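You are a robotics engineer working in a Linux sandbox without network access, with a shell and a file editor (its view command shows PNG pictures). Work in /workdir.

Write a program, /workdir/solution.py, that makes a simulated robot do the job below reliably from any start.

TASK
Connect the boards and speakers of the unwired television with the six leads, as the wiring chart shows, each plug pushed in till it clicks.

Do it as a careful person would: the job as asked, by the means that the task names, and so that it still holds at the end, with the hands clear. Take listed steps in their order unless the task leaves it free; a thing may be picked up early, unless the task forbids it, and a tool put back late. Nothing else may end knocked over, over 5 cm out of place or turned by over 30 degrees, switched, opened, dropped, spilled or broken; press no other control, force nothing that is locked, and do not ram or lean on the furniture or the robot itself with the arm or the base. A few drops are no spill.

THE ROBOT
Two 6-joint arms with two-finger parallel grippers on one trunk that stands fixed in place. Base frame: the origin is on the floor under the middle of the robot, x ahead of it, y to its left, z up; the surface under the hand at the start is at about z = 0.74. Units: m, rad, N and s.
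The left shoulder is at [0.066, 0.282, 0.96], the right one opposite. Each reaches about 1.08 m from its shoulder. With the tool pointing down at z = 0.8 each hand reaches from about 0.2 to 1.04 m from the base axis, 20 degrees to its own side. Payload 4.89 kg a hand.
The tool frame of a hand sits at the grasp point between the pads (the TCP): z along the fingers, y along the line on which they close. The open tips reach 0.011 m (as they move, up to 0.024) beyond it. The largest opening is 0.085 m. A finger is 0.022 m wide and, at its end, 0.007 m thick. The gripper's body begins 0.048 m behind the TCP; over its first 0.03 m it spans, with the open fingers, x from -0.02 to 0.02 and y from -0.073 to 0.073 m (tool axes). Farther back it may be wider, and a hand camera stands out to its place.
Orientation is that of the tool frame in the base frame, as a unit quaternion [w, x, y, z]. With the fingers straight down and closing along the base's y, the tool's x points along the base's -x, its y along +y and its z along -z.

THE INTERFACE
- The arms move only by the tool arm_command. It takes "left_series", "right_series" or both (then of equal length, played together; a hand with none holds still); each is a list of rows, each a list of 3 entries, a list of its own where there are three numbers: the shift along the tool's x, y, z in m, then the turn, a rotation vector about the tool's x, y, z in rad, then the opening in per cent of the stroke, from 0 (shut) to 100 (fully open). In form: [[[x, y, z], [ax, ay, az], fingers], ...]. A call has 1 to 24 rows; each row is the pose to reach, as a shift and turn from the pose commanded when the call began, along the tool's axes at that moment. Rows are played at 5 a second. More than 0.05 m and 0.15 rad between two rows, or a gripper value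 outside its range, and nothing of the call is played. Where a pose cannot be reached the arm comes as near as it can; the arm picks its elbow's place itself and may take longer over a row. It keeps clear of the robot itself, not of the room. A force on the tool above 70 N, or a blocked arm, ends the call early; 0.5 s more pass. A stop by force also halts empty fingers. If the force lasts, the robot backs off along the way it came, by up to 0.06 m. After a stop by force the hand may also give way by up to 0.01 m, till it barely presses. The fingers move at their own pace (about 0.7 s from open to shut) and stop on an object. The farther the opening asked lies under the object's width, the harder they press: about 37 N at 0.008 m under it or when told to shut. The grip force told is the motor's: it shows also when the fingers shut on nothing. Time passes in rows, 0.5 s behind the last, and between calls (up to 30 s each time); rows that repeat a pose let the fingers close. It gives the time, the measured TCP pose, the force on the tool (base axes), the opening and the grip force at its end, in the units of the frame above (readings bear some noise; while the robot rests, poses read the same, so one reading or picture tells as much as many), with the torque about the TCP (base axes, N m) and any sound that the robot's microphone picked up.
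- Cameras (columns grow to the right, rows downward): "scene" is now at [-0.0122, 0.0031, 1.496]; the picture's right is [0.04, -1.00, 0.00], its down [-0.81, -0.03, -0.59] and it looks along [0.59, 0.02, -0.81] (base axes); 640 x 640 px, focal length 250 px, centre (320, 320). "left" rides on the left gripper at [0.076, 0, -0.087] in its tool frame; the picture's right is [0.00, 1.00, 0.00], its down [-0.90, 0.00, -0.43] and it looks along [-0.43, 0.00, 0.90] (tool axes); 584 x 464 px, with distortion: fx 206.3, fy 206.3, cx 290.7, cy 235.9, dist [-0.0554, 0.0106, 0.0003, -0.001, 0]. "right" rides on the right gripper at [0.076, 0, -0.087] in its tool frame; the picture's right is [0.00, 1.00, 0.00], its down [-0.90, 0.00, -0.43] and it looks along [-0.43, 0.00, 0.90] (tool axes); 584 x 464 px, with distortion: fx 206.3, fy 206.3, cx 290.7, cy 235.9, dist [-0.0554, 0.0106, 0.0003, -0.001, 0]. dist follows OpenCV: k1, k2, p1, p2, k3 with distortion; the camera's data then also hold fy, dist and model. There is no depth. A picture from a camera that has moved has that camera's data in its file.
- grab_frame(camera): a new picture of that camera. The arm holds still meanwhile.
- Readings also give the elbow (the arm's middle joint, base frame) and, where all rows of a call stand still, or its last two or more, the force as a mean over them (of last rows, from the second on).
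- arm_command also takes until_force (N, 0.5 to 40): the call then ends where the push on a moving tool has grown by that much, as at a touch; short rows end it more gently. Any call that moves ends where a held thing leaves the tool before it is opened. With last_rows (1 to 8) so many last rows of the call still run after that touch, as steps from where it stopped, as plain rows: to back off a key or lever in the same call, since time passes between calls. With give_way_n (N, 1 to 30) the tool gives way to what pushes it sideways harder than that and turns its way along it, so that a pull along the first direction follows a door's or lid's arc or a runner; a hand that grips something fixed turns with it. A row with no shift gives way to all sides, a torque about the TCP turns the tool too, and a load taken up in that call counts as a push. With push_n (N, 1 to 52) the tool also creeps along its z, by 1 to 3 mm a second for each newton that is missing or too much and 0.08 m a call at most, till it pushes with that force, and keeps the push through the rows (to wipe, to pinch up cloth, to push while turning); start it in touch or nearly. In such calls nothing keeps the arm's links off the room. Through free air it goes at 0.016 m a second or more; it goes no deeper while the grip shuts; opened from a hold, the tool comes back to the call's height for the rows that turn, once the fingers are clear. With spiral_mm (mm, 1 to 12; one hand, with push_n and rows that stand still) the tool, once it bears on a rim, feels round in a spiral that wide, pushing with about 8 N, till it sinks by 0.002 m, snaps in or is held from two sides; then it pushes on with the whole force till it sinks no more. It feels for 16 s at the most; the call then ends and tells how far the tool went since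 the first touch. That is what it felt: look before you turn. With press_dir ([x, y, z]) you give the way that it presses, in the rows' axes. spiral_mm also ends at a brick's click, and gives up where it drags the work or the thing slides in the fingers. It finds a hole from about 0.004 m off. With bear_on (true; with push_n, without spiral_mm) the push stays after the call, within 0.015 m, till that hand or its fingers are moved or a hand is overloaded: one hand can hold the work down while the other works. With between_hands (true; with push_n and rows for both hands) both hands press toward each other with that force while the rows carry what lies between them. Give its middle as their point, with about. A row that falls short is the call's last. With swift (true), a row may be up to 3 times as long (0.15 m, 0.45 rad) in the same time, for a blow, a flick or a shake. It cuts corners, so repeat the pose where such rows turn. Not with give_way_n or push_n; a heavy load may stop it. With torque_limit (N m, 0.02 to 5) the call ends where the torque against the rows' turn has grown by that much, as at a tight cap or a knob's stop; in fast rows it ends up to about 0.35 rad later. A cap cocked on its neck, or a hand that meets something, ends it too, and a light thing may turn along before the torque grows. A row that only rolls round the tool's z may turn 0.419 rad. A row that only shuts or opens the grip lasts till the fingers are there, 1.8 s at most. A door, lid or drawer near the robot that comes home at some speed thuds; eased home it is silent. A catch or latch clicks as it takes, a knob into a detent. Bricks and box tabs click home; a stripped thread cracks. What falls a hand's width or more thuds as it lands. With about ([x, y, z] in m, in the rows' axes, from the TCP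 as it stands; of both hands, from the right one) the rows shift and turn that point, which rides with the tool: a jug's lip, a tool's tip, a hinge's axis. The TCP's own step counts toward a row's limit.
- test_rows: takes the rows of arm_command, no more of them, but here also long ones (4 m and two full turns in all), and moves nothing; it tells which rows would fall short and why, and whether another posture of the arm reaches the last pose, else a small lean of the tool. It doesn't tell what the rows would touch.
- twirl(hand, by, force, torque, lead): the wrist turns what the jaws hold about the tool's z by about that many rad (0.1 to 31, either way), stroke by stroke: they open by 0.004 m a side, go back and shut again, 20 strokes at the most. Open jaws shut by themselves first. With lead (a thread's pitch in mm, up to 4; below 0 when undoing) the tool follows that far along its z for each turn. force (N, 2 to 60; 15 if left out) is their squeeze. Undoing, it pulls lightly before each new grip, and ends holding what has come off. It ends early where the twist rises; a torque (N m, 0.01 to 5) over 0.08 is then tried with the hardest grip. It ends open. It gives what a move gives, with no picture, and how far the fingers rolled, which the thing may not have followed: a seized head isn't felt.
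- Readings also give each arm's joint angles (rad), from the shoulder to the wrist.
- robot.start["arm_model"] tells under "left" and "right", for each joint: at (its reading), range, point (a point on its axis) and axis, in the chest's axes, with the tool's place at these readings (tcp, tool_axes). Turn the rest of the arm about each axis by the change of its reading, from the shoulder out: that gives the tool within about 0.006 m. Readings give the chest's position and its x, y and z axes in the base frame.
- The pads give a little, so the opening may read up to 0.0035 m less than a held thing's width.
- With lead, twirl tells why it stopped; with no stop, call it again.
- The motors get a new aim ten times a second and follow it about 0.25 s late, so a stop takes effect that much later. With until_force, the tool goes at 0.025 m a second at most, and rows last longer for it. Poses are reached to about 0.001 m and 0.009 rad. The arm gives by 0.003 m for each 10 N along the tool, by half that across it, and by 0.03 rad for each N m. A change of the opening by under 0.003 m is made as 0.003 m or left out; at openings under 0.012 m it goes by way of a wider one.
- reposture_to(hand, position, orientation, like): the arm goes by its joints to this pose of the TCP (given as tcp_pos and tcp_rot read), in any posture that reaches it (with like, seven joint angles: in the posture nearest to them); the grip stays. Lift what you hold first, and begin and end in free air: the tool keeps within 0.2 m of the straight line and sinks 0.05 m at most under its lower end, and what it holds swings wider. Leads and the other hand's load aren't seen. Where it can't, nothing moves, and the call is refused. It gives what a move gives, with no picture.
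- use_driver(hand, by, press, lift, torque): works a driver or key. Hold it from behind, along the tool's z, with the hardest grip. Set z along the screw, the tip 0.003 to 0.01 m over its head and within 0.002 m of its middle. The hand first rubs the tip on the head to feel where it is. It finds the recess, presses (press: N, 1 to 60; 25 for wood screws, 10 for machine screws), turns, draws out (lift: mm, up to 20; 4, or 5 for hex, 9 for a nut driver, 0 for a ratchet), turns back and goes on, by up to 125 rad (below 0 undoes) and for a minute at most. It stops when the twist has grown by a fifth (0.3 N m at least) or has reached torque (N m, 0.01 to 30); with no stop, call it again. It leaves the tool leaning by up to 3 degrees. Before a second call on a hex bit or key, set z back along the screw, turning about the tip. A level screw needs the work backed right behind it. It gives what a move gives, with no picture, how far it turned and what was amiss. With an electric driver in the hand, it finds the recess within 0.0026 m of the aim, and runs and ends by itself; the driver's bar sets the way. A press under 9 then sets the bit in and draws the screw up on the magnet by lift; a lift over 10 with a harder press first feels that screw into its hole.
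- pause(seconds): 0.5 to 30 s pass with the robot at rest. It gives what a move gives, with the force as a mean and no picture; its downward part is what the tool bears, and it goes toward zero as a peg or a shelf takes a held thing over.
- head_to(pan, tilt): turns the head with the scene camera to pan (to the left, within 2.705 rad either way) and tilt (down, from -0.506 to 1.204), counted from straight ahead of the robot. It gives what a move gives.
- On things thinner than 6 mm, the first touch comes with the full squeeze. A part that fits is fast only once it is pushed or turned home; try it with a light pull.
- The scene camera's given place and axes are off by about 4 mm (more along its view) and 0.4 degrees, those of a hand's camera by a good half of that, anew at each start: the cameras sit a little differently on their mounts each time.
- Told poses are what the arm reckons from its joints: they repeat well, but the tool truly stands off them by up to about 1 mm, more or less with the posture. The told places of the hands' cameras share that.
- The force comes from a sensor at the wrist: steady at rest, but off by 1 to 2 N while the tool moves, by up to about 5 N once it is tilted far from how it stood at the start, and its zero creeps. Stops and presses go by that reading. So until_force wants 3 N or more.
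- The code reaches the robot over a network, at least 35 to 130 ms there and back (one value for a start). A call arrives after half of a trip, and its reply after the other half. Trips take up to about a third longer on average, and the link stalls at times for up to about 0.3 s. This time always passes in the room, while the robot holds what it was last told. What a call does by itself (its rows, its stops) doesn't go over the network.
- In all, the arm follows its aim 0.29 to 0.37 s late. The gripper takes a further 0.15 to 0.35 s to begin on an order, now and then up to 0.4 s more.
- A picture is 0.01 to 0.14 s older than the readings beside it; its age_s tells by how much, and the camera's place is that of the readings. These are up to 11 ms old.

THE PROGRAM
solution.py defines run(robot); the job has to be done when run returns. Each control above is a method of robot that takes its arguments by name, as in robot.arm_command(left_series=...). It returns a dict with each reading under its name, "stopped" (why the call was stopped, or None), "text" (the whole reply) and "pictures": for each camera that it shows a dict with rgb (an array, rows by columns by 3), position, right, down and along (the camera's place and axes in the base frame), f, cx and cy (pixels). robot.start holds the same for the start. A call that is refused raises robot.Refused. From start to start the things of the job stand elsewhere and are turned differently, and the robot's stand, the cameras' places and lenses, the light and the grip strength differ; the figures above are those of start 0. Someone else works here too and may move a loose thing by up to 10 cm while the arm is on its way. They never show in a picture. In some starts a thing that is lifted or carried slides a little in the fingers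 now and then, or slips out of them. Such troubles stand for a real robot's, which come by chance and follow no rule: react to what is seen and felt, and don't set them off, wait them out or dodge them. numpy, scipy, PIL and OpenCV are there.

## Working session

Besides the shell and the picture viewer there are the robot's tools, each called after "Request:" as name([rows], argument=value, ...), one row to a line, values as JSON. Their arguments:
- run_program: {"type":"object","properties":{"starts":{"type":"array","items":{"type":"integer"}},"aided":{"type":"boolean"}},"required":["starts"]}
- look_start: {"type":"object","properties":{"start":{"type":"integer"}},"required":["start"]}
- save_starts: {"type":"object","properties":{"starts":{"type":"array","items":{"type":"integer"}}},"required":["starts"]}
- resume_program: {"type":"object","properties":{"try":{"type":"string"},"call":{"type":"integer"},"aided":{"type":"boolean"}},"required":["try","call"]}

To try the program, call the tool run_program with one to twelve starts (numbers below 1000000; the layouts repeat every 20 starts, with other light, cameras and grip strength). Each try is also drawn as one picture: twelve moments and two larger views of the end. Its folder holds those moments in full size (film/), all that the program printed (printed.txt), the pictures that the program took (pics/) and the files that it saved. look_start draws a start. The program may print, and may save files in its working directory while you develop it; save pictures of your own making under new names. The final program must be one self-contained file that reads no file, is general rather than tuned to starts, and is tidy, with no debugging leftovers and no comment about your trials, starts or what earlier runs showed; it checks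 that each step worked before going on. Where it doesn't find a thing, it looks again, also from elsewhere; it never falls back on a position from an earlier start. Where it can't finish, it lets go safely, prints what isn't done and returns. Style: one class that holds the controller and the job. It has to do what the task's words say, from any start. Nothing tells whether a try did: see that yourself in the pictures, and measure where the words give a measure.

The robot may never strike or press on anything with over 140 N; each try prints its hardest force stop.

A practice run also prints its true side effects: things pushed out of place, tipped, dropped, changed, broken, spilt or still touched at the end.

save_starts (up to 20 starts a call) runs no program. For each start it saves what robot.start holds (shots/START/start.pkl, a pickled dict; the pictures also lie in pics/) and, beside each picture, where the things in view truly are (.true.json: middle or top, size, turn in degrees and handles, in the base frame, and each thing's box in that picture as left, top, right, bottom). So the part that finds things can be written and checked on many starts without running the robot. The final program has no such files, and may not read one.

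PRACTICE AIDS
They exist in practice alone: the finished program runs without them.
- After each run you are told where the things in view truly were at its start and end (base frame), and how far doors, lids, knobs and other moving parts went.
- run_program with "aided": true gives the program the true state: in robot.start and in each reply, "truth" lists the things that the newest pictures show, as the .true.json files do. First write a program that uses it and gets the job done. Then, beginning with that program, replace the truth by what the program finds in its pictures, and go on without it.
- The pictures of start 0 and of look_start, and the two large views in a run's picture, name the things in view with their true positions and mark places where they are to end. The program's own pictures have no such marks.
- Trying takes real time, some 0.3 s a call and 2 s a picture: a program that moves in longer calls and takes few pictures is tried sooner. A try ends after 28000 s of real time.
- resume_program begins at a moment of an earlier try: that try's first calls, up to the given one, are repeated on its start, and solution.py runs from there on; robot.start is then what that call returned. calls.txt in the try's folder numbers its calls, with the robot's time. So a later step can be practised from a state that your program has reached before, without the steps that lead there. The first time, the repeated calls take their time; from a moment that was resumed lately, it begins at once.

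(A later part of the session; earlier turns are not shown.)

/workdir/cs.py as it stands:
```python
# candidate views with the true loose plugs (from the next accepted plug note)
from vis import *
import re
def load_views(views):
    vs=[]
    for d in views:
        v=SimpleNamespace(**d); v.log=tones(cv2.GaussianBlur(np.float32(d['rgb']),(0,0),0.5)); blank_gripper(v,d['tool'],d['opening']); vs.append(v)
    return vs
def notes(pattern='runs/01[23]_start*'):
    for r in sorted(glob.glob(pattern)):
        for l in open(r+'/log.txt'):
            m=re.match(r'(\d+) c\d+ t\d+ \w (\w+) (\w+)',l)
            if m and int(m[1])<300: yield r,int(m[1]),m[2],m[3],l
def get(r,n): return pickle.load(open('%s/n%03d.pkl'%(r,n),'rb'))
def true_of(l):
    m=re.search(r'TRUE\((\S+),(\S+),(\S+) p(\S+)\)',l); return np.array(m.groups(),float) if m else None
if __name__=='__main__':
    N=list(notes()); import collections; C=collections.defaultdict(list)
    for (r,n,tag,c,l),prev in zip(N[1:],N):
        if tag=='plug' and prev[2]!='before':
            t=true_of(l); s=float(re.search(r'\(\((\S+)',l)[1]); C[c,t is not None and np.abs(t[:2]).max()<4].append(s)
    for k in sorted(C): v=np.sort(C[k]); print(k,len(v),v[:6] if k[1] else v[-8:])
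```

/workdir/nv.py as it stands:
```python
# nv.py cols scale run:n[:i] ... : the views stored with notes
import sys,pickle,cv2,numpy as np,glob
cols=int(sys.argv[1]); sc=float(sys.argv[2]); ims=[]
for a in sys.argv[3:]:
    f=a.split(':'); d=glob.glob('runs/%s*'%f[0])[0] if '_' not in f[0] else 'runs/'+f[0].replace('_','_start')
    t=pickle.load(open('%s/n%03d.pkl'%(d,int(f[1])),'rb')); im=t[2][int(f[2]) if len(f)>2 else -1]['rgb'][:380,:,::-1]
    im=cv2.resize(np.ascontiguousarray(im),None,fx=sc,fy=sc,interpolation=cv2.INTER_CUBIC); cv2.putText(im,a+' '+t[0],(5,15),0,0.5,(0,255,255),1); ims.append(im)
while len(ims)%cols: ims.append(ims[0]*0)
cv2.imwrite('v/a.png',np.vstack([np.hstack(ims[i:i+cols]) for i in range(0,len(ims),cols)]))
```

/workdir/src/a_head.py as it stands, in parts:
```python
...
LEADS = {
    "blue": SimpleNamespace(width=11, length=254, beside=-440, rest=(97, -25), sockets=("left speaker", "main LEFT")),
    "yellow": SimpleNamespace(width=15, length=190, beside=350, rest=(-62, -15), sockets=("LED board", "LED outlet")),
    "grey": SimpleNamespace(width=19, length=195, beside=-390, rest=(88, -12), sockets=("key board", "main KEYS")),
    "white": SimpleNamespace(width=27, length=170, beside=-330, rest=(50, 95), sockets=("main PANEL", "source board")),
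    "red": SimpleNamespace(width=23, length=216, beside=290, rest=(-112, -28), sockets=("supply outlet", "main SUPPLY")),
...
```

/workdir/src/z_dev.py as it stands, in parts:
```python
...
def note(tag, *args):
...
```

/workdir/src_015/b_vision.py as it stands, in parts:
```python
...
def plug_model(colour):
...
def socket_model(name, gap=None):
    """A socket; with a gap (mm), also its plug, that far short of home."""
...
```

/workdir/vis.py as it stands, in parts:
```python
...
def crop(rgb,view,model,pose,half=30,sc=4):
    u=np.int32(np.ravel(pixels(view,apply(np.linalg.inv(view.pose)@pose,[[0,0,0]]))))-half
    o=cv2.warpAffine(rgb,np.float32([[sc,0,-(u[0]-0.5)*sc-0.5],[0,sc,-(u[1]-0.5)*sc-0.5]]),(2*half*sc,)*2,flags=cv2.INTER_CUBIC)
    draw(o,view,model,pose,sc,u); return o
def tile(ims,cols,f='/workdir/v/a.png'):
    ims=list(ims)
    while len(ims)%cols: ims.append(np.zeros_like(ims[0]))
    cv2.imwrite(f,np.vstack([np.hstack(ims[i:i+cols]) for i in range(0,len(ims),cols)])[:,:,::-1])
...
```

Request:
run_program(starts=[100,103,105,106,107,110,111,114,115,117,118,82], aided=false)

```text
start 100: the program ran to its end; ended at 882 s after 391 calls; force stops 0; side effects: none; picture: runs/024_start100/film.png
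truly, at the start (base frame, m): white lead middle [0.678, -0.199, 0.751]; white lead plug middle [0.584, -0.194, 0.752], turned -2.0 degrees; white lead plug middle [0.772, -0.203, 0.752], turned 176.0 degrees; red lead middle [0.64, 0.42, 0.751]; red lead plug middle [0.523, 0.42, 0.752], turned 0.0 degrees; red lead plug middle [0.757, 0.42, 0.752], turned -180.0 degrees; yellow lead middle [0.64, 0.48, 0.751]; yellow lead plug middle [0.536, 0.48, 0.752], turned 5.0 degrees; yellow lead plug middle [0.744, 0.48, 0.752], turned 175.0 degrees; grey lead middle [0.675, -0.258, 0.751]; grey lead plug middle [0.568, -0.253, 0.752], turned -5.0 degrees; grey lead plug middle [0.781, -0.264, 0.752], turned 179.0 degrees; blue lead middle [0.672, -0.313, 0.75]; blue lead plug middle [0.536, -0.307, 0.752], turned -9.0 degrees; blue lead plug middle [0.808, -0.32, 0.752], turned 176.0 degrees; green lead middle [0.64, 0.54, 0.751]
truly, at the end (base frame, m): white lead middle [0.74, 0.133, 0.772]; white lead plug middle [0.738, 0.059, 0.778], turned -45.0 degrees; white lead plug middle [0.758, 0.17, 0.778], turned -161.0 degrees; red lead middle [0.714, 0.149, 0.772]; red lead plug middle [0.708, 0.251, 0.778], turned -145.0 degrees; red lead plug middle [0.694, 0.059, 0.778], turned -90.0 degrees; yellow lead middle [0.615, 0.236, 0.772]; yellow lead plug middle [0.588, 0.316, 0.778], turned -68.0 degrees; yellow lead plug middle [0.66, 0.251, 0.778], turned 92.0 degrees; grey lead middle [0.622, 0.136, 0.773]; grey lead plug middle [0.536, 0.15, 0.778], turned 73.0 degrees; grey lead plug middle [0.653, 0.059, 0.778], turned -90.0 degrees; blue lead middle [0.621, 0.185, 0.769]; blue lead plug middle [0.616, 0.059, 0.778], turned -92.0 degrees; green lead middle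 [0.554, 0.102, 0.773]; green lead plug middle [0.582, 0.059, 0.778], turned 87.0 degrees
All twelve plugs are home. | real 1917 s

start 103: the program ran to its end; ended at 863 s after 396 calls; force stops 0; side effects: none; picture: runs/024_start103/film.png
truly, at the start (base frame, m): white lead middle [0.777, -0.188, 0.751]; white lead plug middle [0.683, -0.184, 0.752], turned -2.0 degrees; white lead plug middle [0.871, -0.192, 0.752], turned 177.0 degrees; red lead middle [0.74, 0.42, 0.751]; red lead plug middle [0.623, 0.42, 0.752], turned 0.0 degrees; red lead plug middle [0.857, 0.42, 0.752], turned -180.0 degrees; yellow lead middle [0.74, 0.48, 0.751]; yellow lead plug middle [0.636, 0.48, 0.752], turned 5.0 degrees; yellow lead plug middle [0.844, 0.48, 0.752], turned 175.0 degrees; grey lead middle [0.774, -0.248, 0.751]; grey lead plug middle [0.668, -0.244, 0.752], turned -5.0 degrees; grey lead plug middle [0.881, -0.252, 0.752], turned 179.0 degrees; blue lead middle [0.772, -0.303, 0.75]; blue lead plug middle [0.635, -0.297, 0.752], turned -8.0 degrees; blue lead plug middle [0.908, -0.309, 0.752], turned 177.0 degrees; green lead middle [0.74, 0.54, 0.751]
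truly, at the end (base frame, m): white lead middle [0.839, 0.134, 0.772]; white lead plug middle [0.838, 0.059, 0.778], turned -47.0 degrees; white lead plug middle [0.858, 0.17, 0.778], turned 178.0 degrees; red lead middle [0.813, 0.149, 0.772]; red lead plug middle [0.808, 0.251, 0.778], turned 94.0 degrees; red lead plug middle [0.794, 0.059, 0.778], turned 75.0 degrees; yellow lead middle [0.715, 0.236, 0.772]; yellow lead plug middle [0.688, 0.316, 0.778], turned -77.0 degrees; yellow lead plug middle [0.76, 0.251, 0.778], turned -5.0 degrees; grey lead middle [0.722, 0.136, 0.773]; grey lead plug middle [0.636, 0.15, 0.778], turned 97.0 degrees; grey lead plug middle [0.753, 0.059, 0.778], turned -49.0 degrees; blue lead middle [0.72, 0.185, 0.769]; blue lead plug middle [0.716, 0.059, 0.778], turned 178.0 degrees; green lead middle [0.654, 0.102, 0.772]; green lead plug middle [0.682, 0.058, 0.778], turned 62.0 degrees
All twelve plugs are home. | real 1964 s

start 105: the program ran to its end; ended at 915 s after 412 calls; force stops 0; side effects: none; picture: runs/024_start105/film.png
truly, at the start (base frame, m): white lead middle [0.746, -0.155, 0.751]; white lead plug middle [0.652, -0.158, 0.752], turned 2.0 degrees; white lead plug middle [0.84, -0.152, 0.752], turned -179.0 degrees; red lead middle [0.74, 0.47, 0.751]; red lead plug middle [0.623, 0.47, 0.752], turned 0.0 degrees; red lead plug middle [0.857, 0.47, 0.752], turned -180.0 degrees; yellow lead middle [0.74, 0.53, 0.751]; yellow lead plug middle [0.636, 0.53, 0.752], turned 5.0 degrees; yellow lead plug middle [0.844, 0.53, 0.752], turned 175.0 degrees; grey lead middle [0.747, -0.215, 0.751]; grey lead plug middle [0.641, -0.218, 0.752], turned -1.0 degrees; grey lead plug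 middle [0.854, -0.212, 0.752], turned -177.0 degrees; blue lead middle [0.749, -0.27, 0.75]; blue lead plug middle [0.612, -0.274, 0.752], turned -4.0 degrees; blue lead plug middle [0.885, -0.266, 0.752], turned -179.0 degrees; green lead middle [0.74, 0.59, 0.751]
truly, at the end (base frame, m): white lead middle [0.84, 0.183, 0.772]; white lead plug middle [0.838, 0.109, 0.778], turned -57.0 degrees; white lead plug middle [0.858, 0.22, 0.778], turned -145.0 degrees; red lead middle [0.815, 0.2, 0.776]; red lead plug middle [0.808, 0.301, 0.778], turned -91.0 degrees; red lead plug middle [0.794, 0.109, 0.778], turned 95.0 degrees; yellow lead middle [0.715, 0.286, 0.773]; yellow lead plug middle [0.688, 0.366, 0.778], turned -21.0 degrees; yellow lead plug middle [0.76, 0.301, 0.778], turned -63.0 degrees; grey lead middle [0.722, 0.186, 0.773]; grey lead plug middle [0.636, 0.2, 0.778], turned 88.0 degrees; grey lead plug middle [0.753, 0.109, 0.778], turned -5.0 degrees; blue lead middle [0.72, 0.235, 0.769]; blue lead plug middle [0.716, 0.109, 0.778], turned -87.0 degrees; green lead middle [0.654, 0.152, 0.772]; green lead plug middle [0.682, 0.109, 0.778], turned -80.0 degrees
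the white plug does not come up freely | All twelve plugs are home. | real 2035 s

start 106: the program ran to its end; ended at 889 s after 396 calls; force stops 0; side effects: none; picture: runs/024_start106/film.png
truly, at the start (base frame, m): white lead middle [0.746, -0.187, 0.751]; white lead plug middle [0.652, -0.189, 0.752], turned 1.0 degrees; white lead plug middle [0.84, -0.186, 0.752], turned -180.0 degrees; red lead middle [0.74, 0.42, 0.751]; red lead plug middle [0.623, 0.42, 0.752], turned 0.0 degrees; red lead plug middle [0.857, 0.42, 0.752], turned -180.0 degrees; yellow lead middle [0.74, 0.48, 0.751]; yellow lead plug middle [0.636, 0.48, 0.752], turned 5.0 degrees; yellow lead plug middle [0.844, 0.48, 0.752], turned 175.0 degrees; grey lead middle [0.747, -0.247, 0.751]; grey lead plug middle [0.64, -0.249, 0.752], turned -1.0 degrees; grey lead plug middle [0.854, -0.245, 0.752], turned -177.0 degrees; blue lead middle [0.748, -0.302, 0.75]; blue lead plug middle [0.611, -0.305, 0.752], turned -5.0 degrees; blue lead plug middle [0.884, -0.3, 0.752], turned -180.0 degrees; green lead middle [0.74, 0.54, 0.751]
truly, at the end (base frame, m): white lead middle [0.84, 0.134, 0.772]; white lead plug middle [0.838, 0.059, 0.778], turned -53.0 degrees; white lead plug middle [0.858, 0.17, 0.778], turned -165.0 degrees; red lead middle [0.814, 0.149, 0.773]; red lead plug middle [0.808, 0.25, 0.778], turned -165.0 degrees; red lead plug middle [0.794, 0.059, 0.778], turned 68.0 degrees; yellow lead middle [0.715, 0.236, 0.772]; yellow lead plug middle [0.688, 0.316, 0.778], turned -73.0 degrees; yellow lead plug middle [0.76, 0.251, 0.778], turned 86.0 degrees; grey lead middle [0.722, 0.136, 0.773]; grey lead plug middle [0.636, 0.15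, 0.778], turned -172.0 degrees; grey lead plug middle [0.753, 0.059, 0.778], turned -83.0 degrees; blue lead middle [0.721, 0.185, 0.769]; blue lead plug middle [0.716, 0.059, 0.778], turned -98.0 degrees; green lead middle [0.654, 0.102, 0.773]; green lead plug middle [0.682, 0.059, 0.778], turned 76.0 degrees
All twelve plugs are home. | real 1894 s

start 107: the program ran to its end; ended at 4768 s after 1851 calls; force stops 0; side effects: none; picture: runs/024_start107/film.png
truly, at the start (base frame, m): white lead middle [0.688, -0.243, 0.751]; white lead plug middle [0.593, -0.245, 0.752], turned 1.0 degrees; white lead plug middle [0.782, -0.242, 0.752], turned 180.0 degrees; red lead middle [0.69, 0.37, 0.751]; red lead plug middle [0.573, 0.37, 0.752], turned 0.0 degrees; red lead plug middle [0.807, 0.37, 0.752], turned -180.0 degrees; yellow lead middle [0.69, 0.43, 0.751]; yellow lead plug middle [0.586, 0.43, 0.752], turned 5.0 degrees; yellow lead plug middle [0.794, 0.43, 0.752], turned 175.0 degrees; grey lead middle [0.689, -0.303, 0.751]; grey lead plug middle [0.582, -0.305, 0.752], turned -1.0 degrees; grey lead plug middle [0.795, -0.301, 0.752], turned -178.0 degrees; blue lead middle [0.689, -0.358, 0.75]; blue lead plug middle [0.553, -0.36, 0.752], turned -5.0 degrees; blue lead plug middle [0.826, -0.356, 0.752], turned -180.0 degrees; green lead middle [0.69, 0.49, 0.751]
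truly, at the end (base frame, m): white lead middle [0.66, -0.212, 0.747]; white lead plug middle [0.566, -0.209, 0.749], turned -92.0 degrees; white lead plug middle [0.754, -0.213, 0.751], turned -88.0 degrees; red lead middle [0.773, 0.103, 0.771]; red lead plug middle [0.744, 0.009, 0.778], turned -4.0 degrees; yellow lead middle [0.665, 0.186, 0.772]; grey lead middle [0.672, 0.086, 0.773]; grey lead plug middle [0.703, 0.009, 0.778], turned 120.0 degrees; blue lead middle [0.67, 0.135, 0.769]; blue lead plug middle [0.666, 0.009, 0.778], turned -48.0 degrees; green lead middle [0.603, 0.052, 0.773]; yellow cloth middle [0.67, 0.684, 0.76], its own corners [[0.577, 0.753, 0.741], [0.612, 0.652, 0.741], [0.733, 0.589, 0.741], [0.663, 0.77, 0.758]], 22% lying open
truly, parts that move: top spares cabinet drawer slides from 0 (shut) to 315 (open) mm: 0 at the start, 0 to 0 on the way, 0 at the end
plug | no loose white plug was found | something is in the fingers' way at the white plug | something is in the fingers' way at the white plug | no loose white plug was found | something is in the fingers' way at the white plug | something is in the fingers' way at the white plug | no loose white plug was found | something is in the fingers' way at the white plug | something is in the fingers' way at the white plug | no loose white plug was found | something is in the fingers' way at the white plug | something is in the fingers' way at the white plug | no loose white plug was found | something is in the fingers' way at the white plug | something is in the fingers' way at the white plug | CAP | real 8002 s

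start 110: the program ran to its end; ended at 873 s after 393 calls; force stops 0; side effects: none; picture: runs/024_start110/film.png
truly, at the start (base frame, m): white lead middle [0.802, -0.106, 0.751]; white lead plug middle [0.708, -0.108, 0.752], turned 1.0 degrees; white lead plug middle [0.896, -0.105, 0.752], turned 180.0 degrees; red lead middle [0.79, 0.52, 0.751]; red lead plug middle [0.673, 0.52, 0.752], turned 0.0 degrees; red lead plug middle [0.907, 0.52, 0.752], turned -180.0 degrees; yellow lead middle [0.79, 0.58, 0.751]; yellow lead plug middle [0.686, 0.58, 0.752], turned 5.0 degrees; yellow lead plug middle [0.894, 0.58, 0.752], turned 175.0 degrees; grey lead middle [0.803, -0.166, 0.751]; grey lead plug middle [0.696, -0.168, 0.752], turned -1.0 degrees; grey lead plug middle [0.91, -0.165, 0.752], turned -178.0 degrees; blue lead middle [0.804, -0.221, 0.75]; blue lead plug middle [0.667, -0.223, 0.752], turned -5.0 degrees; blue lead plug middle [0.94, -0.219, 0.752], turned 180.0 degrees; green lead middle [0.79, 0.64, 0.751]
truly, at the end (base frame, m): white lead middle [0.876, 0.236, 0.774]; white lead plug middle [0.888, 0.159, 0.778], turned 46.0 degrees; white lead plug middle [0.908, 0.27, 0.778], turned -143.0 degrees; red lead middle [0.872, 0.25, 0.783]; red lead plug middle [0.858, 0.351, 0.778], turned -88.0 degrees; red lead plug middle [0.844, 0.159, 0.778], turned 73.0 degrees; yellow lead middle [0.765, 0.336, 0.772]; yellow lead plug middle [0.738, 0.416, 0.778], turned -126.0 degrees; yellow lead plug middle [0.81, 0.351, 0.778], turned 135.0 degrees; grey lead middle [0.772, 0.236, 0.773]; grey lead plug middle [0.686, 0.25, 0.778], turned 145.0 degrees; grey lead plug middle [0.803, 0.159, 0.778], turned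 -86.0 degrees; blue lead middle [0.77, 0.285, 0.769]; blue lead plug middle [0.766, 0.159, 0.778], turned -8.0 degrees; green lead middle [0.704, 0.202, 0.772]; green lead plug middle [0.732, 0.159, 0.778], turned -108.0 degrees
All twelve plugs are home. | real 1894 s

start 111: the program ran to its end; ended at 877 s after 398 calls; force stops 0; side effects: none; picture: runs/024_start111/film.png
truly, at the start (base frame, m): white lead middle [0.63, -0.249, 0.751]; white lead plug middle [0.536, -0.253, 0.752], turned 2.0 degrees; white lead plug middle [0.724, -0.246, 0.752], turned -179.0 degrees; red lead middle [0.64, 0.37, 0.751]; red lead plug middle [0.523, 0.37, 0.752], turned 0.0 degrees; red lead plug middle [0.757, 0.37, 0.752], turned -180.0 degrees; yellow lead middle [0.64, 0.43, 0.751]; yellow lead plug middle [0.536, 0.43, 0.752], turned 5.0 degrees; yellow lead plug middle [0.744, 0.43, 0.752], turned 175.0 degrees; grey lead middle [0.632, -0.309, 0.751]; grey lead plug middle [0.525, -0.313, 0.752], turned 0.0 degrees; grey lead plug middle [0.738, -0.306, 0.752], turned -176.0 degrees; blue lead middle [0.634, -0.364, 0.75]; blue lead plug middle [0.497, -0.369, 0.752], turned -4.0 degrees; blue lead plug middle [0.77, -0.36, 0.752], turned -179.0 degrees; green lead middle [0.64, 0.49, 0.751]
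truly, at the end (base frame, m): white lead middle [0.719, 0.085, 0.773]; white lead plug middle [0.738, 0.009, 0.778], turned -100.0 degrees; white lead plug middle [0.758, 0.12, 0.778], turned 179.0 degrees; red lead middle [0.723, 0.102, 0.78]; red lead plug middle [0.708, 0.201, 0.778], turned -16.0 degrees; red lead plug middle [0.694, 0.009, 0.778], turned -80.0 degrees; yellow lead middle [0.615, 0.186, 0.772]; yellow lead plug middle [0.66, 0.201, 0.778], turned 118.0 degrees; grey lead middle [0.622, 0.086, 0.773]; grey lead plug middle [0.536, 0.1, 0.778], turned 92.0 degrees; grey lead plug middle [0.653, 0.009, 0.778], turned 108.0 degrees; blue lead middle [0.62, 0.135, 0.769]; blue lead plug middle [0.616, 0.009, 0.778], turned -88.0 degrees; green lead middle [0.554, 0.052, 0.773]; green lead plug middle [0.582, 0.009, 0.778], turned -75.0 degrees; green lead plug middle [0.526, 0.009, 0.778], turned 94.0 degrees
All twelve plugs are home. | real 1977 s

start 114: the program ran to its end; ended at 879 s after 394 calls; force stops 0; side effects: none; picture: runs/024_start114/film.png
truly, at the start (base frame, m): white lead middle [0.618, -0.101, 0.751]; white lead plug middle [0.524, -0.1, 0.752], turned -1.0 degrees; white lead plug middle [0.713, -0.103, 0.752], turned 178.0 degrees; red lead middle [0.64, 0.52, 0.751]; red lead plug middle [0.523, 0.52, 0.752], turned 0.0 degrees; red lead plug middle [0.757, 0.52, 0.752], turned -180.0 degrees; yellow lead middle [0.64, 0.58, 0.751]; yellow lead plug middle [0.536, 0.58, 0.752], turned 5.0 degrees; yellow lead plug middle [0.744, 0.58, 0.752], turned 175.0 degrees; grey lead middle [0.617, -0.161, 0.751]; grey lead plug middle [0.511, -0.159, 0.752], turned -3.0 degrees; grey lead plug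 middle [0.724, -0.163, 0.752], turned -180.0 degrees; blue lead middle [0.616, -0.216, 0.75]; blue lead plug middle [0.48, -0.214, 0.752], turned -7.0 degrees; blue lead plug middle [0.753, -0.219, 0.752], turned 178.0 degrees; green lead middle [0.64, 0.64, 0.751]
truly, at the end (base frame, m): white lead middle [0.739, 0.233, 0.772]; white lead plug middle [0.758, 0.27, 0.778], turned -158.0 degrees; red lead middle [0.715, 0.25, 0.775]; red lead plug middle [0.708, 0.351, 0.778], turned -125.0 degrees; red lead plug middle [0.694, 0.159, 0.778], turned -62.0 degrees; yellow lead middle [0.615, 0.336, 0.772]; yellow lead plug middle [0.588, 0.416, 0.778], turned -69.0 degrees; yellow lead plug middle [0.66, 0.351, 0.778], turned 114.0 degrees; grey lead middle [0.622, 0.236, 0.773]; grey lead plug middle [0.536, 0.25, 0.778], turned 45.0 degrees; grey lead plug middle [0.653, 0.159, 0.778], turned -81.0 degrees; blue lead middle [0.62, 0.285, 0.769]; blue lead plug middle [0.616, 0.159, 0.778], turned -90.0 degrees; green lead middle [0.554, 0.202, 0.772]; green lead plug middle [0.582, 0.159, 0.778], turned -92.0 degrees; green lead plug middle [0.526, 0.159, 0.778], turned -88.0 degrees
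All twelve plugs are home. | real 1941 s

start 115: the program ran to its end; ended at 966 s after 433 calls; force stops 0; side effects: none; picture: runs/024_start115/film.png
truly, at the start (base frame, m): white lead middle [0.724, -0.244, 0.751]; white lead plug middle [0.629, -0.247, 0.752], turned 2.0 degrees; white lead plug middle [0.818, -0.242, 0.752], turned -179.0 degrees; red lead middle [0.74, 0.37, 0.751]; red lead plug middle [0.623, 0.37, 0.752], turned 0.0 degrees; red lead plug middle [0.857, 0.37, 0.752], turned -180.0 degrees; yellow lead middle [0.74, 0.43, 0.751]; yellow lead plug middle [0.636, 0.43, 0.752], turned 5.0 degrees; yellow lead plug middle [0.844, 0.43, 0.752], turned 175.0 degrees; grey lead middle [0.725, -0.304, 0.751]; grey lead plug middle [0.619, -0.307, 0.752], turned -1.0 degrees; grey lead plug middle [0.832, -0.301, 0.752], turned -177.0 degrees; blue lead middle [0.727, -0.359, 0.75]; blue lead plug middle [0.59, -0.363, 0.752], turned -4.0 degrees; blue lead plug middle [0.863, -0.356, 0.752], turned -179.0 degrees; green lead middle [0.74, 0.49, 0.751]
truly, at the end (base frame, m): white lead middle [0.818, 0.086, 0.774]; white lead plug middle [0.838, 0.01, 0.778], turned -149.0 degrees; white lead plug middle [0.858, 0.12, 0.778], turned 6.0 degrees; red lead middle [0.823, 0.103, 0.78]; red lead plug middle [0.808, 0.201, 0.778], turned -174.0 degrees; red lead plug middle [0.794, 0.009, 0.778], turned 42.0 degrees; yellow lead middle [0.715, 0.187, 0.772]; yellow lead plug middle [0.76, 0.201, 0.778], turned 98.0 degrees; grey lead middle [0.722, 0.086, 0.773]; grey lead plug middle [0.636, 0.1, 0.778], turned 90.0 degrees; grey lead plug middle [0.753, 0.009, 0.778], turned -45.0 degrees; blue lead middle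 [0.72, 0.135, 0.769]; blue lead plug middle [0.716, 0.009, 0.778], turned -7.0 degrees; green lead middle [0.654, 0.052, 0.772]; green lead plug middle [0.682, 0.009, 0.778], turned -80.0 degrees; green lead plug middle [0.626, 0.009, 0.778], turned 74.0 degrees
the white plug has slid in the fingers | All twelve plugs are home. | real 2115 s

start 117: the program ran to its end; ended at 902 s after 397 calls; force stops 0; side effects: none; picture: runs/024_start117/film.png
truly, at the start (base frame, m): white lead middle [0.789, -0.105, 0.751]; white lead plug middle [0.695, -0.104, 0.752], turned 0.0 degrees; white lead plug middle [0.883, -0.106, 0.752], turned 178.0 degrees; red lead middle [0.79, 0.52, 0.751]; red lead plug middle [0.673, 0.52, 0.752], turned 0.0 degrees; red lead plug middle [0.906, 0.52, 0.752], turned -180.0 degrees; yellow lead middle [0.79, 0.58, 0.751]; yellow lead plug middle [0.686, 0.58, 0.752], turned 5.0 degrees; yellow lead plug middle [0.894, 0.58, 0.752], turned 175.0 degrees; grey lead middle [0.788, -0.165, 0.751]; grey lead plug middle [0.682, -0.164, 0.752], turned -3.0 degrees; grey lead plug middle [0.895, -0.166, 0.752], turned -179.0 degrees; blue lead middle [0.788, -0.22, 0.75]; blue lead plug middle [0.651, -0.218, 0.752], turned -7.0 degrees; blue lead plug middle [0.924, -0.221, 0.752], turned 179.0 degrees; green lead middle [0.79, 0.64, 0.751]
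truly, at the end (base frame, m): white lead middle [0.867, 0.232, 0.773]; white lead plug middle [0.888, 0.158, 0.778], turned -171.0 degrees; white lead plug middle [0.908, 0.269, 0.778], turned -175.0 degrees; red lead middle [0.873, 0.252, 0.781]; red lead plug middle [0.858, 0.35, 0.778], turned -9.0 degrees; red lead plug middle [0.844, 0.158, 0.778], turned -2.0 degrees; yellow lead middle [0.765, 0.336, 0.772]; yellow lead plug middle [0.738, 0.415, 0.778], turned -89.0 degrees; yellow lead plug middle [0.81, 0.35, 0.778], turned 92.0 degrees; grey lead middle [0.772, 0.236, 0.773]; grey lead plug middle [0.686, 0.249, 0.778], turned 172.0 degrees; grey lead plug middle [0.803, 0.158, 0.778], turned -21.0 degrees; blue lead middle [0.77, 0.285, 0.769]; blue lead plug middle [0.766, 0.158, 0.778], turned -87.0 degrees; green lead middle [0.704, 0.201, 0.772]; green lead plug middle [0.732, 0.158, 0.778], turned -84.0 degrees
All twelve plugs are home. | real 2008 s

start 118: the program ran to its end; ended at 912 s after 407 calls; force stops 0; side effects: none; picture: runs/024_start118/film.png
truly, at the start (base frame, m): white lead middle [0.75, -0.296, 0.751]; white lead plug middle [0.656, -0.302, 0.752], turned 4.0 degrees; white lead plug middle [0.844, -0.291, 0.752], turned -178.0 degrees; red lead middle [0.74, 0.32, 0.751]; red lead plug middle [0.623, 0.32, 0.752], turned 0.0 degrees; red lead plug middle [0.856, 0.32, 0.752], turned -180.0 degrees; yellow lead middle [0.74, 0.38, 0.751]; yellow lead plug middle [0.636, 0.38, 0.752], turned 5.0 degrees; yellow lead plug middle [0.844, 0.38, 0.752], turned 175.0 degrees; grey lead middle [0.753, -0.356, 0.751]; grey lead plug middle [0.647, -0.362, 0.752], turned 1.0 degrees; grey lead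 plug middle [0.86, -0.35, 0.752], turned -175.0 degrees; blue lead middle [0.757, -0.411, 0.75]; blue lead plug middle [0.62, -0.419, 0.752], turned -3.0 degrees; blue lead plug middle [0.893, -0.403, 0.752], turned -178.0 degrees; green lead middle [0.74, 0.44, 0.751]
truly, at the end (base frame, m): white lead middle [0.819, 0.035, 0.773]; white lead plug middle [0.838, -0.041, 0.778], turned -20.0 degrees; white lead plug middle [0.858, 0.07, 0.778], turned 4.0 degrees; red lead middle [0.823, 0.053, 0.78]; red lead plug middle [0.808, 0.151, 0.778], turned -51.0 degrees; red lead plug middle [0.794, -0.041, 0.778], turned -155.0 degrees; yellow lead middle [0.715, 0.137, 0.772]; yellow lead plug middle [0.76, 0.151, 0.778], turned -79.0 degrees; grey lead middle [0.722, 0.036, 0.773]; grey lead plug middle [0.636, 0.05, 0.778], turned -81.0 degrees; grey lead plug middle [0.753, -0.041, 0.778], turned 125.0 degrees; blue lead middle [0.721, 0.085, 0.769]; blue lead plug middle [0.716, -0.041, 0.778], turned -176.0 degrees; green lead middle [0.654, 0.002, 0.772]; green lead plug middle [0.682, -0.041, 0.778], turned -88.0 degrees; green lead plug middle [0.626, -0.041, 0.778], turned -48.0 degrees
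All twelve plugs are home. | real 1986 s

start 82: the program ran to its end; ended at 4476 s after 1807 calls; force stops 0; side effects: none; picture: runs/024_start82/film.png
truly, at the start (base frame, m): white lead middle [0.829, -0.282, 0.751]; white lead plug middle [0.735, -0.283, 0.752], turned 1.0 degrees; white lead plug middle [0.923, -0.281, 0.752], turned 180.0 degrees; red lead middle [0.84, 0.32, 0.751]; red lead plug middle [0.723, 0.32, 0.752], turned 0.0 degrees; red lead plug middle [0.957, 0.32, 0.752], turned -180.0 degrees; yellow lead middle [0.84, 0.38, 0.751]; yellow lead plug middle [0.736, 0.38, 0.752], turned 5.0 degrees; yellow lead plug middle [0.944, 0.38, 0.752], turned 175.0 degrees; grey lead middle [0.83, -0.342, 0.751]; grey lead plug middle [0.723, -0.343, 0.752], turned -2.0 degrees; grey lead plug middle [0.936, -0.341, 0.752], turned -178.0 degrees; blue lead middle [0.83, -0.397, 0.75]; blue lead plug middle [0.694, -0.398, 0.752], turned -5.0 degrees; blue lead plug middle [0.967, -0.395, 0.752], turned 180.0 degrees; green lead plug middle [0.756, 0.44, 0.752], turned 1.0 degrees
truly, at the end (base frame, m): white lead middle [0.918, 0.047, 0.77]; white lead plug middle [0.883, 0.133, 0.768], turned 140.0 degrees; red lead middle [0.921, 0.049, 0.774]; red lead plug middle [0.906, 0.147, 0.778], turned -111.0 degrees; yellow lead middle [0.812, 0.133, 0.771]; yellow lead plug middle [0.858, 0.147, 0.778], turned 24.0 degrees; grey lead middle [0.819, 0.033, 0.773]; grey lead plug middle [0.734, 0.046, 0.778], turned -82.0 degrees; grey lead plug middle [0.852, -0.044, 0.778], turned 40.0 degrees; blue lead middle [0.801, 0.07, 0.769]; blue lead plug middle [0.901, 0.026, 0.77], turned -100.0 degrees; green lead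 middle [0.752, -0.001, 0.772]; green lead plug middle [0.78, -0.044, 0.778], turned -117.0 degrees; green lead plug middle [0.724, -0.045, 0.778], turned -57.0 degrees; yellow cloth middle [0.82, 0.634, 0.76], its own corners [[0.727, 0.703, 0.741], [0.762, 0.602, 0.741], [0.883, 0.539, 0.741], [0.813, 0.72, 0.758]], 22% lying open; wiring board middle [0.84, 0.119, 0.744], turned -90.0 degrees
truly, parts that move: top spares cabinet drawer slides from 0 (shut) to 315 (open) mm: 0 at the start, 0 to 0 on the way, 0 at the end
thing is in the fingers' way at the blue plug | something is in the fingers' way at the blue plug | POP | POP | no loose blue plug was found | no loose blue plug was found | no loose blue plug was found | POP | no loose blue plug was found | the grey plug is out of reach | something is in the fingers' way at the grey plug | something is in the fingers' way at the grey plug | POP | something is in the fingers' way at the white plug | no loose white plug was found | stopped in row 7 (right hand): the held thing left the tool; the comma | the white plug is out of reach | something is in the fingers' way at the white plug | no loose white plug was found | POP | no loose blue plug was found | CAP | real 8000 s
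```

```bash
cd /workdir; python3 brief.py 024_107 | cut -c1-200 | head -48
```

```text
== 024_107
3 c15 set <695.3 78.6 740.0|0.1 -0.0 0.0> med 0.40
5 c17 L blue [0.42] R+0 {0.34 -148,-439,14,180 } w11 held0.25(0.1 ) eaker0.42(-1.0,-1.4) roof8.7/-2 1:10!
17 c53 R blue [0.28] R+0 {0.34 76,-48,30,-79 } w11 held0.24(-0.2 )  LEFT0.44(-0.2,-0.7) roof8.2/1 -0:12!
28 c81 L yellow [0.46] L+0 {0.45 -114,349,12,-180 } tch0.5 w15 held0.25(-0.1 ) board0.36(0.5,-0.2) roof7.1/-0 1:10!
41 c113 L yellow [0.43] L-0 {0.38 -59,-26,27,-92 } tch1.2 w15 held0.19(0.4 ) utlet0.39(-1.7,-0.2) roof6.2/-8 -0:15!
53 c140 L grey [0.43] L+0 {0.41 -118,-384,9,-179 } tch2.6 w19 held0.22(1.0 ) board0.50(1.0,-0.9) roof6.4/-4 -0:13!
66 c172 L grey [0.35] L-0 {0.27 104,-15,26,-14 } tch2.4 w19 held0.15(-1.3 )  KEYS0.42(-0.9,-0.1) roof7.2/-1 -0:12!
78 c197 L white [0.58] L+0 {0.54 -107,-325,12,-179 } tch0.3 w27
  ! c210 stopped in row 5 (left hand): the held thing left the tool; the commanded pose is now the  ['heard: thud']
  Trouble: stopped in row 5 (left hand): the held thing left the tool; the commanded pose is now the measured one
85 c214 L white [0.23][0.22][0.38] L+0 {0.52 -134,-290,7,178,0,20 } tch12.1
  Trouble: something is in the fingers' way at the white plug
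93 c226 L white [0.52][0.20][0.21][0.44][0.41][0.50][0.52][0.50][0.50][0.36][0.20][0.12][0.07][0.27][0.02][0.22] {0.08 -98,-78,16,-175 }
110 c260 L white [0.09][0.48] R+0 {0.36 62,-295,12,-1,-3,-17 } tch8.0
  Trouble: something is in the fingers' way at the white plug
117 c274 R white [0.49][0.54][0.20][0.46][0.30][0.49][0.49][0.47][0.45][0.36][0.28][0.19][0.26][0.23] {0.10 -69,-64,50,99 }
132 c304 R white [0.09][0.07][0.50][0.42][0.29][0.25][0.08][0.17] {0.18 -45,66,23,94,-10,-20 }
141 c324 R white [0.14] {0.07 45,-687,3,3 } {0.06 84,-709,4,-2 }
144 c330 R white [0.13][0.06][0.02][0.19][0.07][0.14] {0.04 -161,-687,-10,2 }
151 c344 R white [0.01][0.21][0.20] {0.14 -46,55,23,-95,2,8 }
155 c354 R white [0.02][0.28][0.21][0.14] {0.06 -278,-681,14,0 }
160 c364 R white [0.18][0.19]
  ! c367  ['right hand out of reach, approached as far as the arm can: row 12 (row 12: the arm would m']
162 c368 R white [0.18][0.25][0.06][0.28][0.20] {0.06 -472,48,-5,180 }
168 c384 R white [0.14] {0.04 -385,-699,-8,0 }
170 c389 R white [0.26][0.18][0.08][0.16][0.16][0.15][0.17][0.01][0.17][0.17][0.20][0.12][0.01][0.18][0.17][0.19] {0.09 -472,576,10,-180 }
187 c428 L white [0.07][0.01][0.18] {0.06 -474,654,0,-180 }
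  Trouble: no loose white plug was found
191 c439 L white [0.47] L+0 {0.44 63,-295,11,0,-4,-25 } tch12.0
  Trouble: something is in the fingers' way at the white plug
197 c448 L white [0.52][0.50][0.53] L+0 {0.44 -133,-289,5,180,1,21 } tch14.1
  Trouble: something is in the fingers' way at the white plug
205 c461 L white [0.51][0.50][0.52][0.43][0.48][0.49][0.51][0.47][0.48][0.19][0.21][0.17][0.07][0.26][0.01][0.21][0.08][0.45][0.09][0.16][0.06][0.01][0.26] {0.11 132,-169,20,110 }
229 c514 R white [0.20][0.20][0.18][0.09][0.18][0.23][0.01][0.15] {0.07 -168,-687,5,-3 } {0.09 -152,-687,14,180 }
239 c534 R white [0.13] {0.05 -59,-688,-8,-1 } {0.08 -92,-687,-3,179 }
  ! c541  ['right hand out of reach, approached as far as the arm can: row 11 (row 11: the arm would m']
242 c542 R white [0.19][0.24][0.14][0.14][0.19]
  ! c552  ['right hand out of reach, approached as far as the arm can: row 4 (row 4: the arm would mee']
 {0.08 -461,53,-4,178 }
248 c555 R white [0.16][0.18] {0.16 -46,56,20,-93,14,-8 }
  ! c563  ['right hand out of reach, approached as far as the arm can: row 1 (row 1: the arm would mee']
251 c564 R white [0.15] {0.08 -378,-687,19,3 } {0.08 -375,-685,-2,0 }
254 c571 R white [0.08][0.19]
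  ! c574  ['right hand out of reach, approached as far as the arm can: row 13 (row 13: the arm would m']
256 c575 R white [0.14][0.28][0.26][0.07][0.25][0.17] {0.10 -462,247,-9,-179 }
263 c592 L white [0.13][0.16][0.01][0.17][0.18][0.09][0.12][0.01][0.14][0.17][0.11][0.15][0.01][0.16][0.19]
  Trouble: no loose white plug was found
```

```bash
cd /workdir && python3 brief.py 024_82 | cut -c1-210 | head -60
```

```text
== 024_82
3 c15 set <846.7 29.9 740.0|-0.1 -0.0 0.0> med 0.38
5 c19 R blue [0.41] R+0 {0.39 -156,-429,11,-179 } tch1.2 w11 STAGE
14 c46 R blue [0.36] L+-10 {0.34 -265,-227,5,-91 } w11 held0.26(0.1 ) eaker0.41(1.5,0.4) roof7.9/3 0:12!
26 c82 L blue [0.36] L+0r8 {0.37 66,-7,27,-98 } tch2.9 w11
  ! c94  ['heard: pop']
 w11 held0.24(1.8 )  LEFT0.39(1.5,1.2) roof8.2/-1 1:7!
seat 38 11/23 10/22 39/25
41 c113 L yellow [0.44] L+0 {0.44 -115,351,10,-179 } tch2.0 w15 held0.25(0.3 ) board0.38(1.1,1.2) roof6.8/1 -0:10!
54 c145 L yellow [0.47] L-0 {0.41 -59,-26,27,-90 } tch1.0 w15 held0.13(-0.8 ) utlet0.40(-1.0,-0.3) roof6.7/2 0:11!
66 c174 R grey [0.40] R+-10 {0.40 -125,-372,12,-180 } tch0.7 w19 held0.19(0.6 ) board0.40(0.0,-0.3) roof6.0/-4 0:13!
79 c207 R grey [0.31] L--15 {0.30 104,-14,27,-14 } tch0.9 w19 held0.20(-1.1 )  KEYS0.38(-0.7,0.0) roof7.1/-2 -1:12!
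91 c238 R white [0.52] R+0 {0.51 -114,-313,11,-179 } tch1.6 w27 STAGE
100 c264 R white [0.52] R-40 {0.47 -265,-184,3,-90 } tch1.3 w27 held0.29(-0.4 ) PANEL0.26(-0.3,0.5) roof7.7/1 -3:15 r-3:9 y-2:10 p-2:8 r-1:11 y1:10!
118 c306 L white [0.45] L+15r-8 {0.45 52,114,26,109 } tch4.8 w0
  Trouble: the fingers do not hold the white plug
125 c320 L white [0.54] {0.50 61,114,27,112 }
  Trouble: the white plug is out of reach
127 c324 L white [0.56] {0.52 61,114,27,111 }
  Trouble: the white plug is out of reach
129 c331 R white [0.31] R-45 {0.26 92,-75,34,-90 } w27
  ! c343  ['heard: pop']
 w27 held0.18(-1.6 ) PANEL0.30(0.5,-0.1)
  Trouble: the plug missed the roof of its socket
seat 139 35/23 24/20 27/23 29/21 31/21
144 c377 L white [0.51] L+40 {0.44 109,-66,26,-79 } tch4.6 w27
  ! c388 stopped in row 7 (left hand): the held thing left the tool; the commanded pose is now the  []
  Trouble: the white plug does not come up freely
151 c392 L white [0.52] R-30r8 {0.46 114,-64,29,-73,-2,8 } tch15.2
  Trouble: something is in the fingers' way at the white plug
157 c403 R white [0.40][0.36][0.33][0.11][0.24][0.50][0.46][0.34][0.34][0.40][0.24] {0.07 -117,-62,41,91 }
169 c432 L white [0.18] {0.17 -46,65,16,86,11,-10 }
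171 c441 R white [0.17][0.21][0.16][0.41] L+0 {0.32 35,113,28,125 } tch16.2
  Trouble: something is in the fingers' way at the white plug
180 c465 L red [0.46] L+0 {0.44 -128,291,12,-180 } tch0.6 w23 held0.30(0.7 ) utlet0.43(0.1,1.0) roof7.2/-0 -3:14 r-2:8 y-2:10 p-0:8 r2:10!
197 c502 L red [0.44] R+-10 {0.34 -84,-49,28,-151 } tch-0.1 w23 held0.23(-0.2 ) UPPLY0.34(1.4,1.4) roof7.8/4 -3:15 r-2:9 y-1:9 p1:7!
212 c536 L green [0.43] L+0 {0.41 -96,411,11,-180 } tch0.5 w11 held0.22(0.2 ) RIGHT0.37(0.9,-0.2) roof7.5/4 0:12!
225 c569 L green [0.40] L+0 {0.33 -74,102,30,99 } w11 held0.17(0.2 ) eaker0.34(0.2,0.1) roof9.6/17 1:11!
seat 236 42/26 31/20 30/29 31/17 33/25 35/21 42/30 39/28 35/27
245 c614 L blue [0.17][0.19][0.17][0.34][0.38] L+0 {0.37 16,194,37,98,13,-3 } tch21.4
  Trouble: something is in the fingers' way at the blue plug
255 c631 L blue [0.45] L+0 {0.35 15,194,38,97 } tch23.5
  Trouble: something is in the fingers' way at the blue plug
261 c639 L blue [0.42] L+0 {0.35 15,194,37,96 } tch24.0
  Trouble: something is in the fingers' way at the blue plug
267 c647 L blue [0.36] L+-10 {0.36 -30,-74,37,-89 } w11
  ! c658  ['heard: pop']
  ! c661  ['heard: pop']
 w11 held0.14(0.3 ) eaker0.30(1.5,-0.8) roof5.3/-6 0:11!
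seat 279 28/24 27/18 30/22 28/20 12/18 11/16 31/22 45/28 35/27 36/28
289 c703 L blue [0.19][0.33] {0.10 -79,106,23,-178 }
292 c709 L blue [0.19][0.19][0.14][0.20] {0.10 41,-4,30,-2 }
297 c727 L blue [0.17][0.17][0.21][0.15][0.28][0.31] {0.08 -57,73,45,-10 } {0.09 -56,92,21,-6 }
305 c751 L blue [0.13][0.17][0.22][0.13][0.17][0.12][0.02][0.04][0.03][0.03][0.03][0.06][0.04][0.11][0.02][0.11]
  Trouble: no loose blue plug was found
321 c783 L blue [0.18][0.33] {0.10 -78,106,17,180 }
324 c789 L blue [0.18][0.19][0.16][0.23][0.20][0.18][0.22][0.14][0.29][0.36] {0.09 -57,84,6,-5 } {0.06 -57,76,54,-13 }
336 c819 L blue [0.18][0.18][0.21][0.11][0.12][0.15][0.02][0.05][0.02][0.02][0.01][0.06][0.04][0.10][0.03][0.11]
  Trouble: no loose blue plug was found
352 c851 L blue [0.18][0.35] {0.10 -88,58,21,170 }
```

```bash
cd /workdir && sed -n '/^8[4-9] /p;/^9[0-2] /p' runs/024_start107/log.txt | cut -c1-170; cat > pv.py <<'E'
# pv.py half scale run_start:note[:i] ... : crops round the pose of a note, with the model drawn (note! = without)
from cs import *
import sys
half,sc=int(sys.argv[1]),int(sys.argv[2]); ims=[]
for a in sys.argv[3:]:
    f=a.rstrip('!').split(':'); t=get('runs/'+f[0].replace('_','_start'),int(f[1]))
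    for d in (t[2] if len(f)<3 else [t[2][int(f[2])]]):
        v=SimpleNamespace(**d); m=[] if a.endswith('!') else plug_model(t[1]) if t[1] in LEADS else socket_model(t[1],0)
        im=crop(d['rgb'],v,m[:2],t[3][0][1],half,sc); cv2.putText(im,a,(3,15),0,.5,(255,255,0),1); ims.append(im)
tile(ims,min(len(ims),1600//(2*half*sc)))
E
python3 pv.py 50 4 024_107:91
```

```text
84 c206 t488 L width 27.10
85 c214 t503 L candidates white p33 ((0.23 <-48.5 -249.5 12.5|-93.0 -0.0 0.0>) (0.22 <-54.4 -249.3 12.5|-89.1 -0.0 0.0>) (0.19 <-43.5 -249.3 12.5|-93.0 -0.0 0.0>) (0.18 <
86 c216 t510 L candidates white p34 ((0.22 <63.5 131.5 27.5|-89.1 -0.0 0.0>) (0.21 <108.7 37.4 27.5|-177.3 -0.0 0.0>) (0.19 <9.1 21.8 27.5|13.9 -0.0 0.0>) (0.19 <18.7 122
87 c218 t516 L candidates white p35 ((0.38 <-133.0 -291.8 12.5|177.8 -0.0 0.0>) (0.25 <-121.4 -290.6 12.5|174.3 -0.0 0.0>) (0.24 <-121.8 -290.7 12.5|175.7 -0.0 0.0>) (0.1
88 c220 t520 L plug white p36 ((0.52 <-133.9 -290.5 7.9|178.4 -1.2 19.7>))
89 c220 t520 L grasp left 1 0 0
90 c222 t525 L before white p37 ((0.59 <-133.9 -290.5 7.9|178.4 -1.2 19.7>))
91 c222 t525 L plug white p37 ((0.52 <-133.9 -290.4 7.4|178.3 -0.4 20.3>))
92 c224 t530 L touch 12.14
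```

View /workdir/v/a.png

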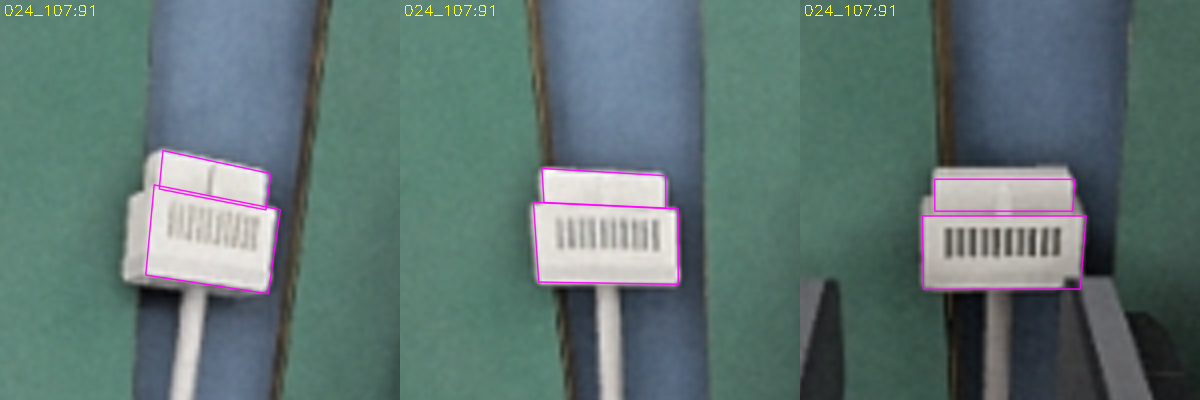

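```bash
cd /workdir && sed -n '/^2[6-9] /p;/^3[0-7] /p;/ ! c9/p' runs/024_start82/log.txt | cut -c1-150; sed -n 84,98p runs/024_start82/calls.txt | tr '\n' ';'; python3 nv.py 3 1 024_82:26 024_82:30 024_82:34 024_82:38 024_82:40 024_82:41
```

```text
26 c82 t196 L candidates blue p13 ((0.36 <65.9 -7.2 27.5|-99.1 -0.0 0.0>) (0.18 <47.4 -76.2 27.5|79.2 -0.0 0.0>) (0.17 <117.1 44.4 27.5|174.7 -0.0 0.0
27 c84 t200 L plug blue p14 ((0.36 <65.8 -7.0 27.2|-98.7 -0.0 0.0>))
28 c84 t200 L grasp left 1 0 8
29 c86 t204 L before blue p15 ((0.45 <65.8 -7.0 27.2|-98.7 -0.0 0.0>))
30 c86 t204 L plug blue p15 ((0.37 <66.0 -7.1 26.9|-97.9 -0.0 0.0>))
31 c89 t212 L touch 2.99
32 c91 t214 L width 11.20
   ! c94  ['heard: pop']
33 c94 t222 L width 11.20
34 c95 t222 L held blue p16 (0.24) <1.8 0.2 0.0|0.0 -0.0 0.0>
35 c95 t222 L socket main LEFT p16 (0.39) <1.5 1.2 0.0|0.0 -0.0 0.0>
36 c99 t235 L roof 10.37 8.25 -1.10
37 c102 t240 L push straight [0.83 -0.00 -0.08] [7.19 2.82 -1.70] True
   ! c943  ['heard: pop']
84 200.1 s grab_frame;85 204.3 s arm_command;86 204.4 s grab_frame;87 206.8 s arm_command;88 209.6 s arm_command;89 211.7 s arm_command;90 213.1 s arm_command;91 214.4 s arm_command;92 216.1 s arm_command;93 218.3 s arm_command;94 221.8 s arm_command;95 221.9 s grab_frame;96 224.6 s arm_command;97 229.2 s arm_command;98 231.0 s arm_command;
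```

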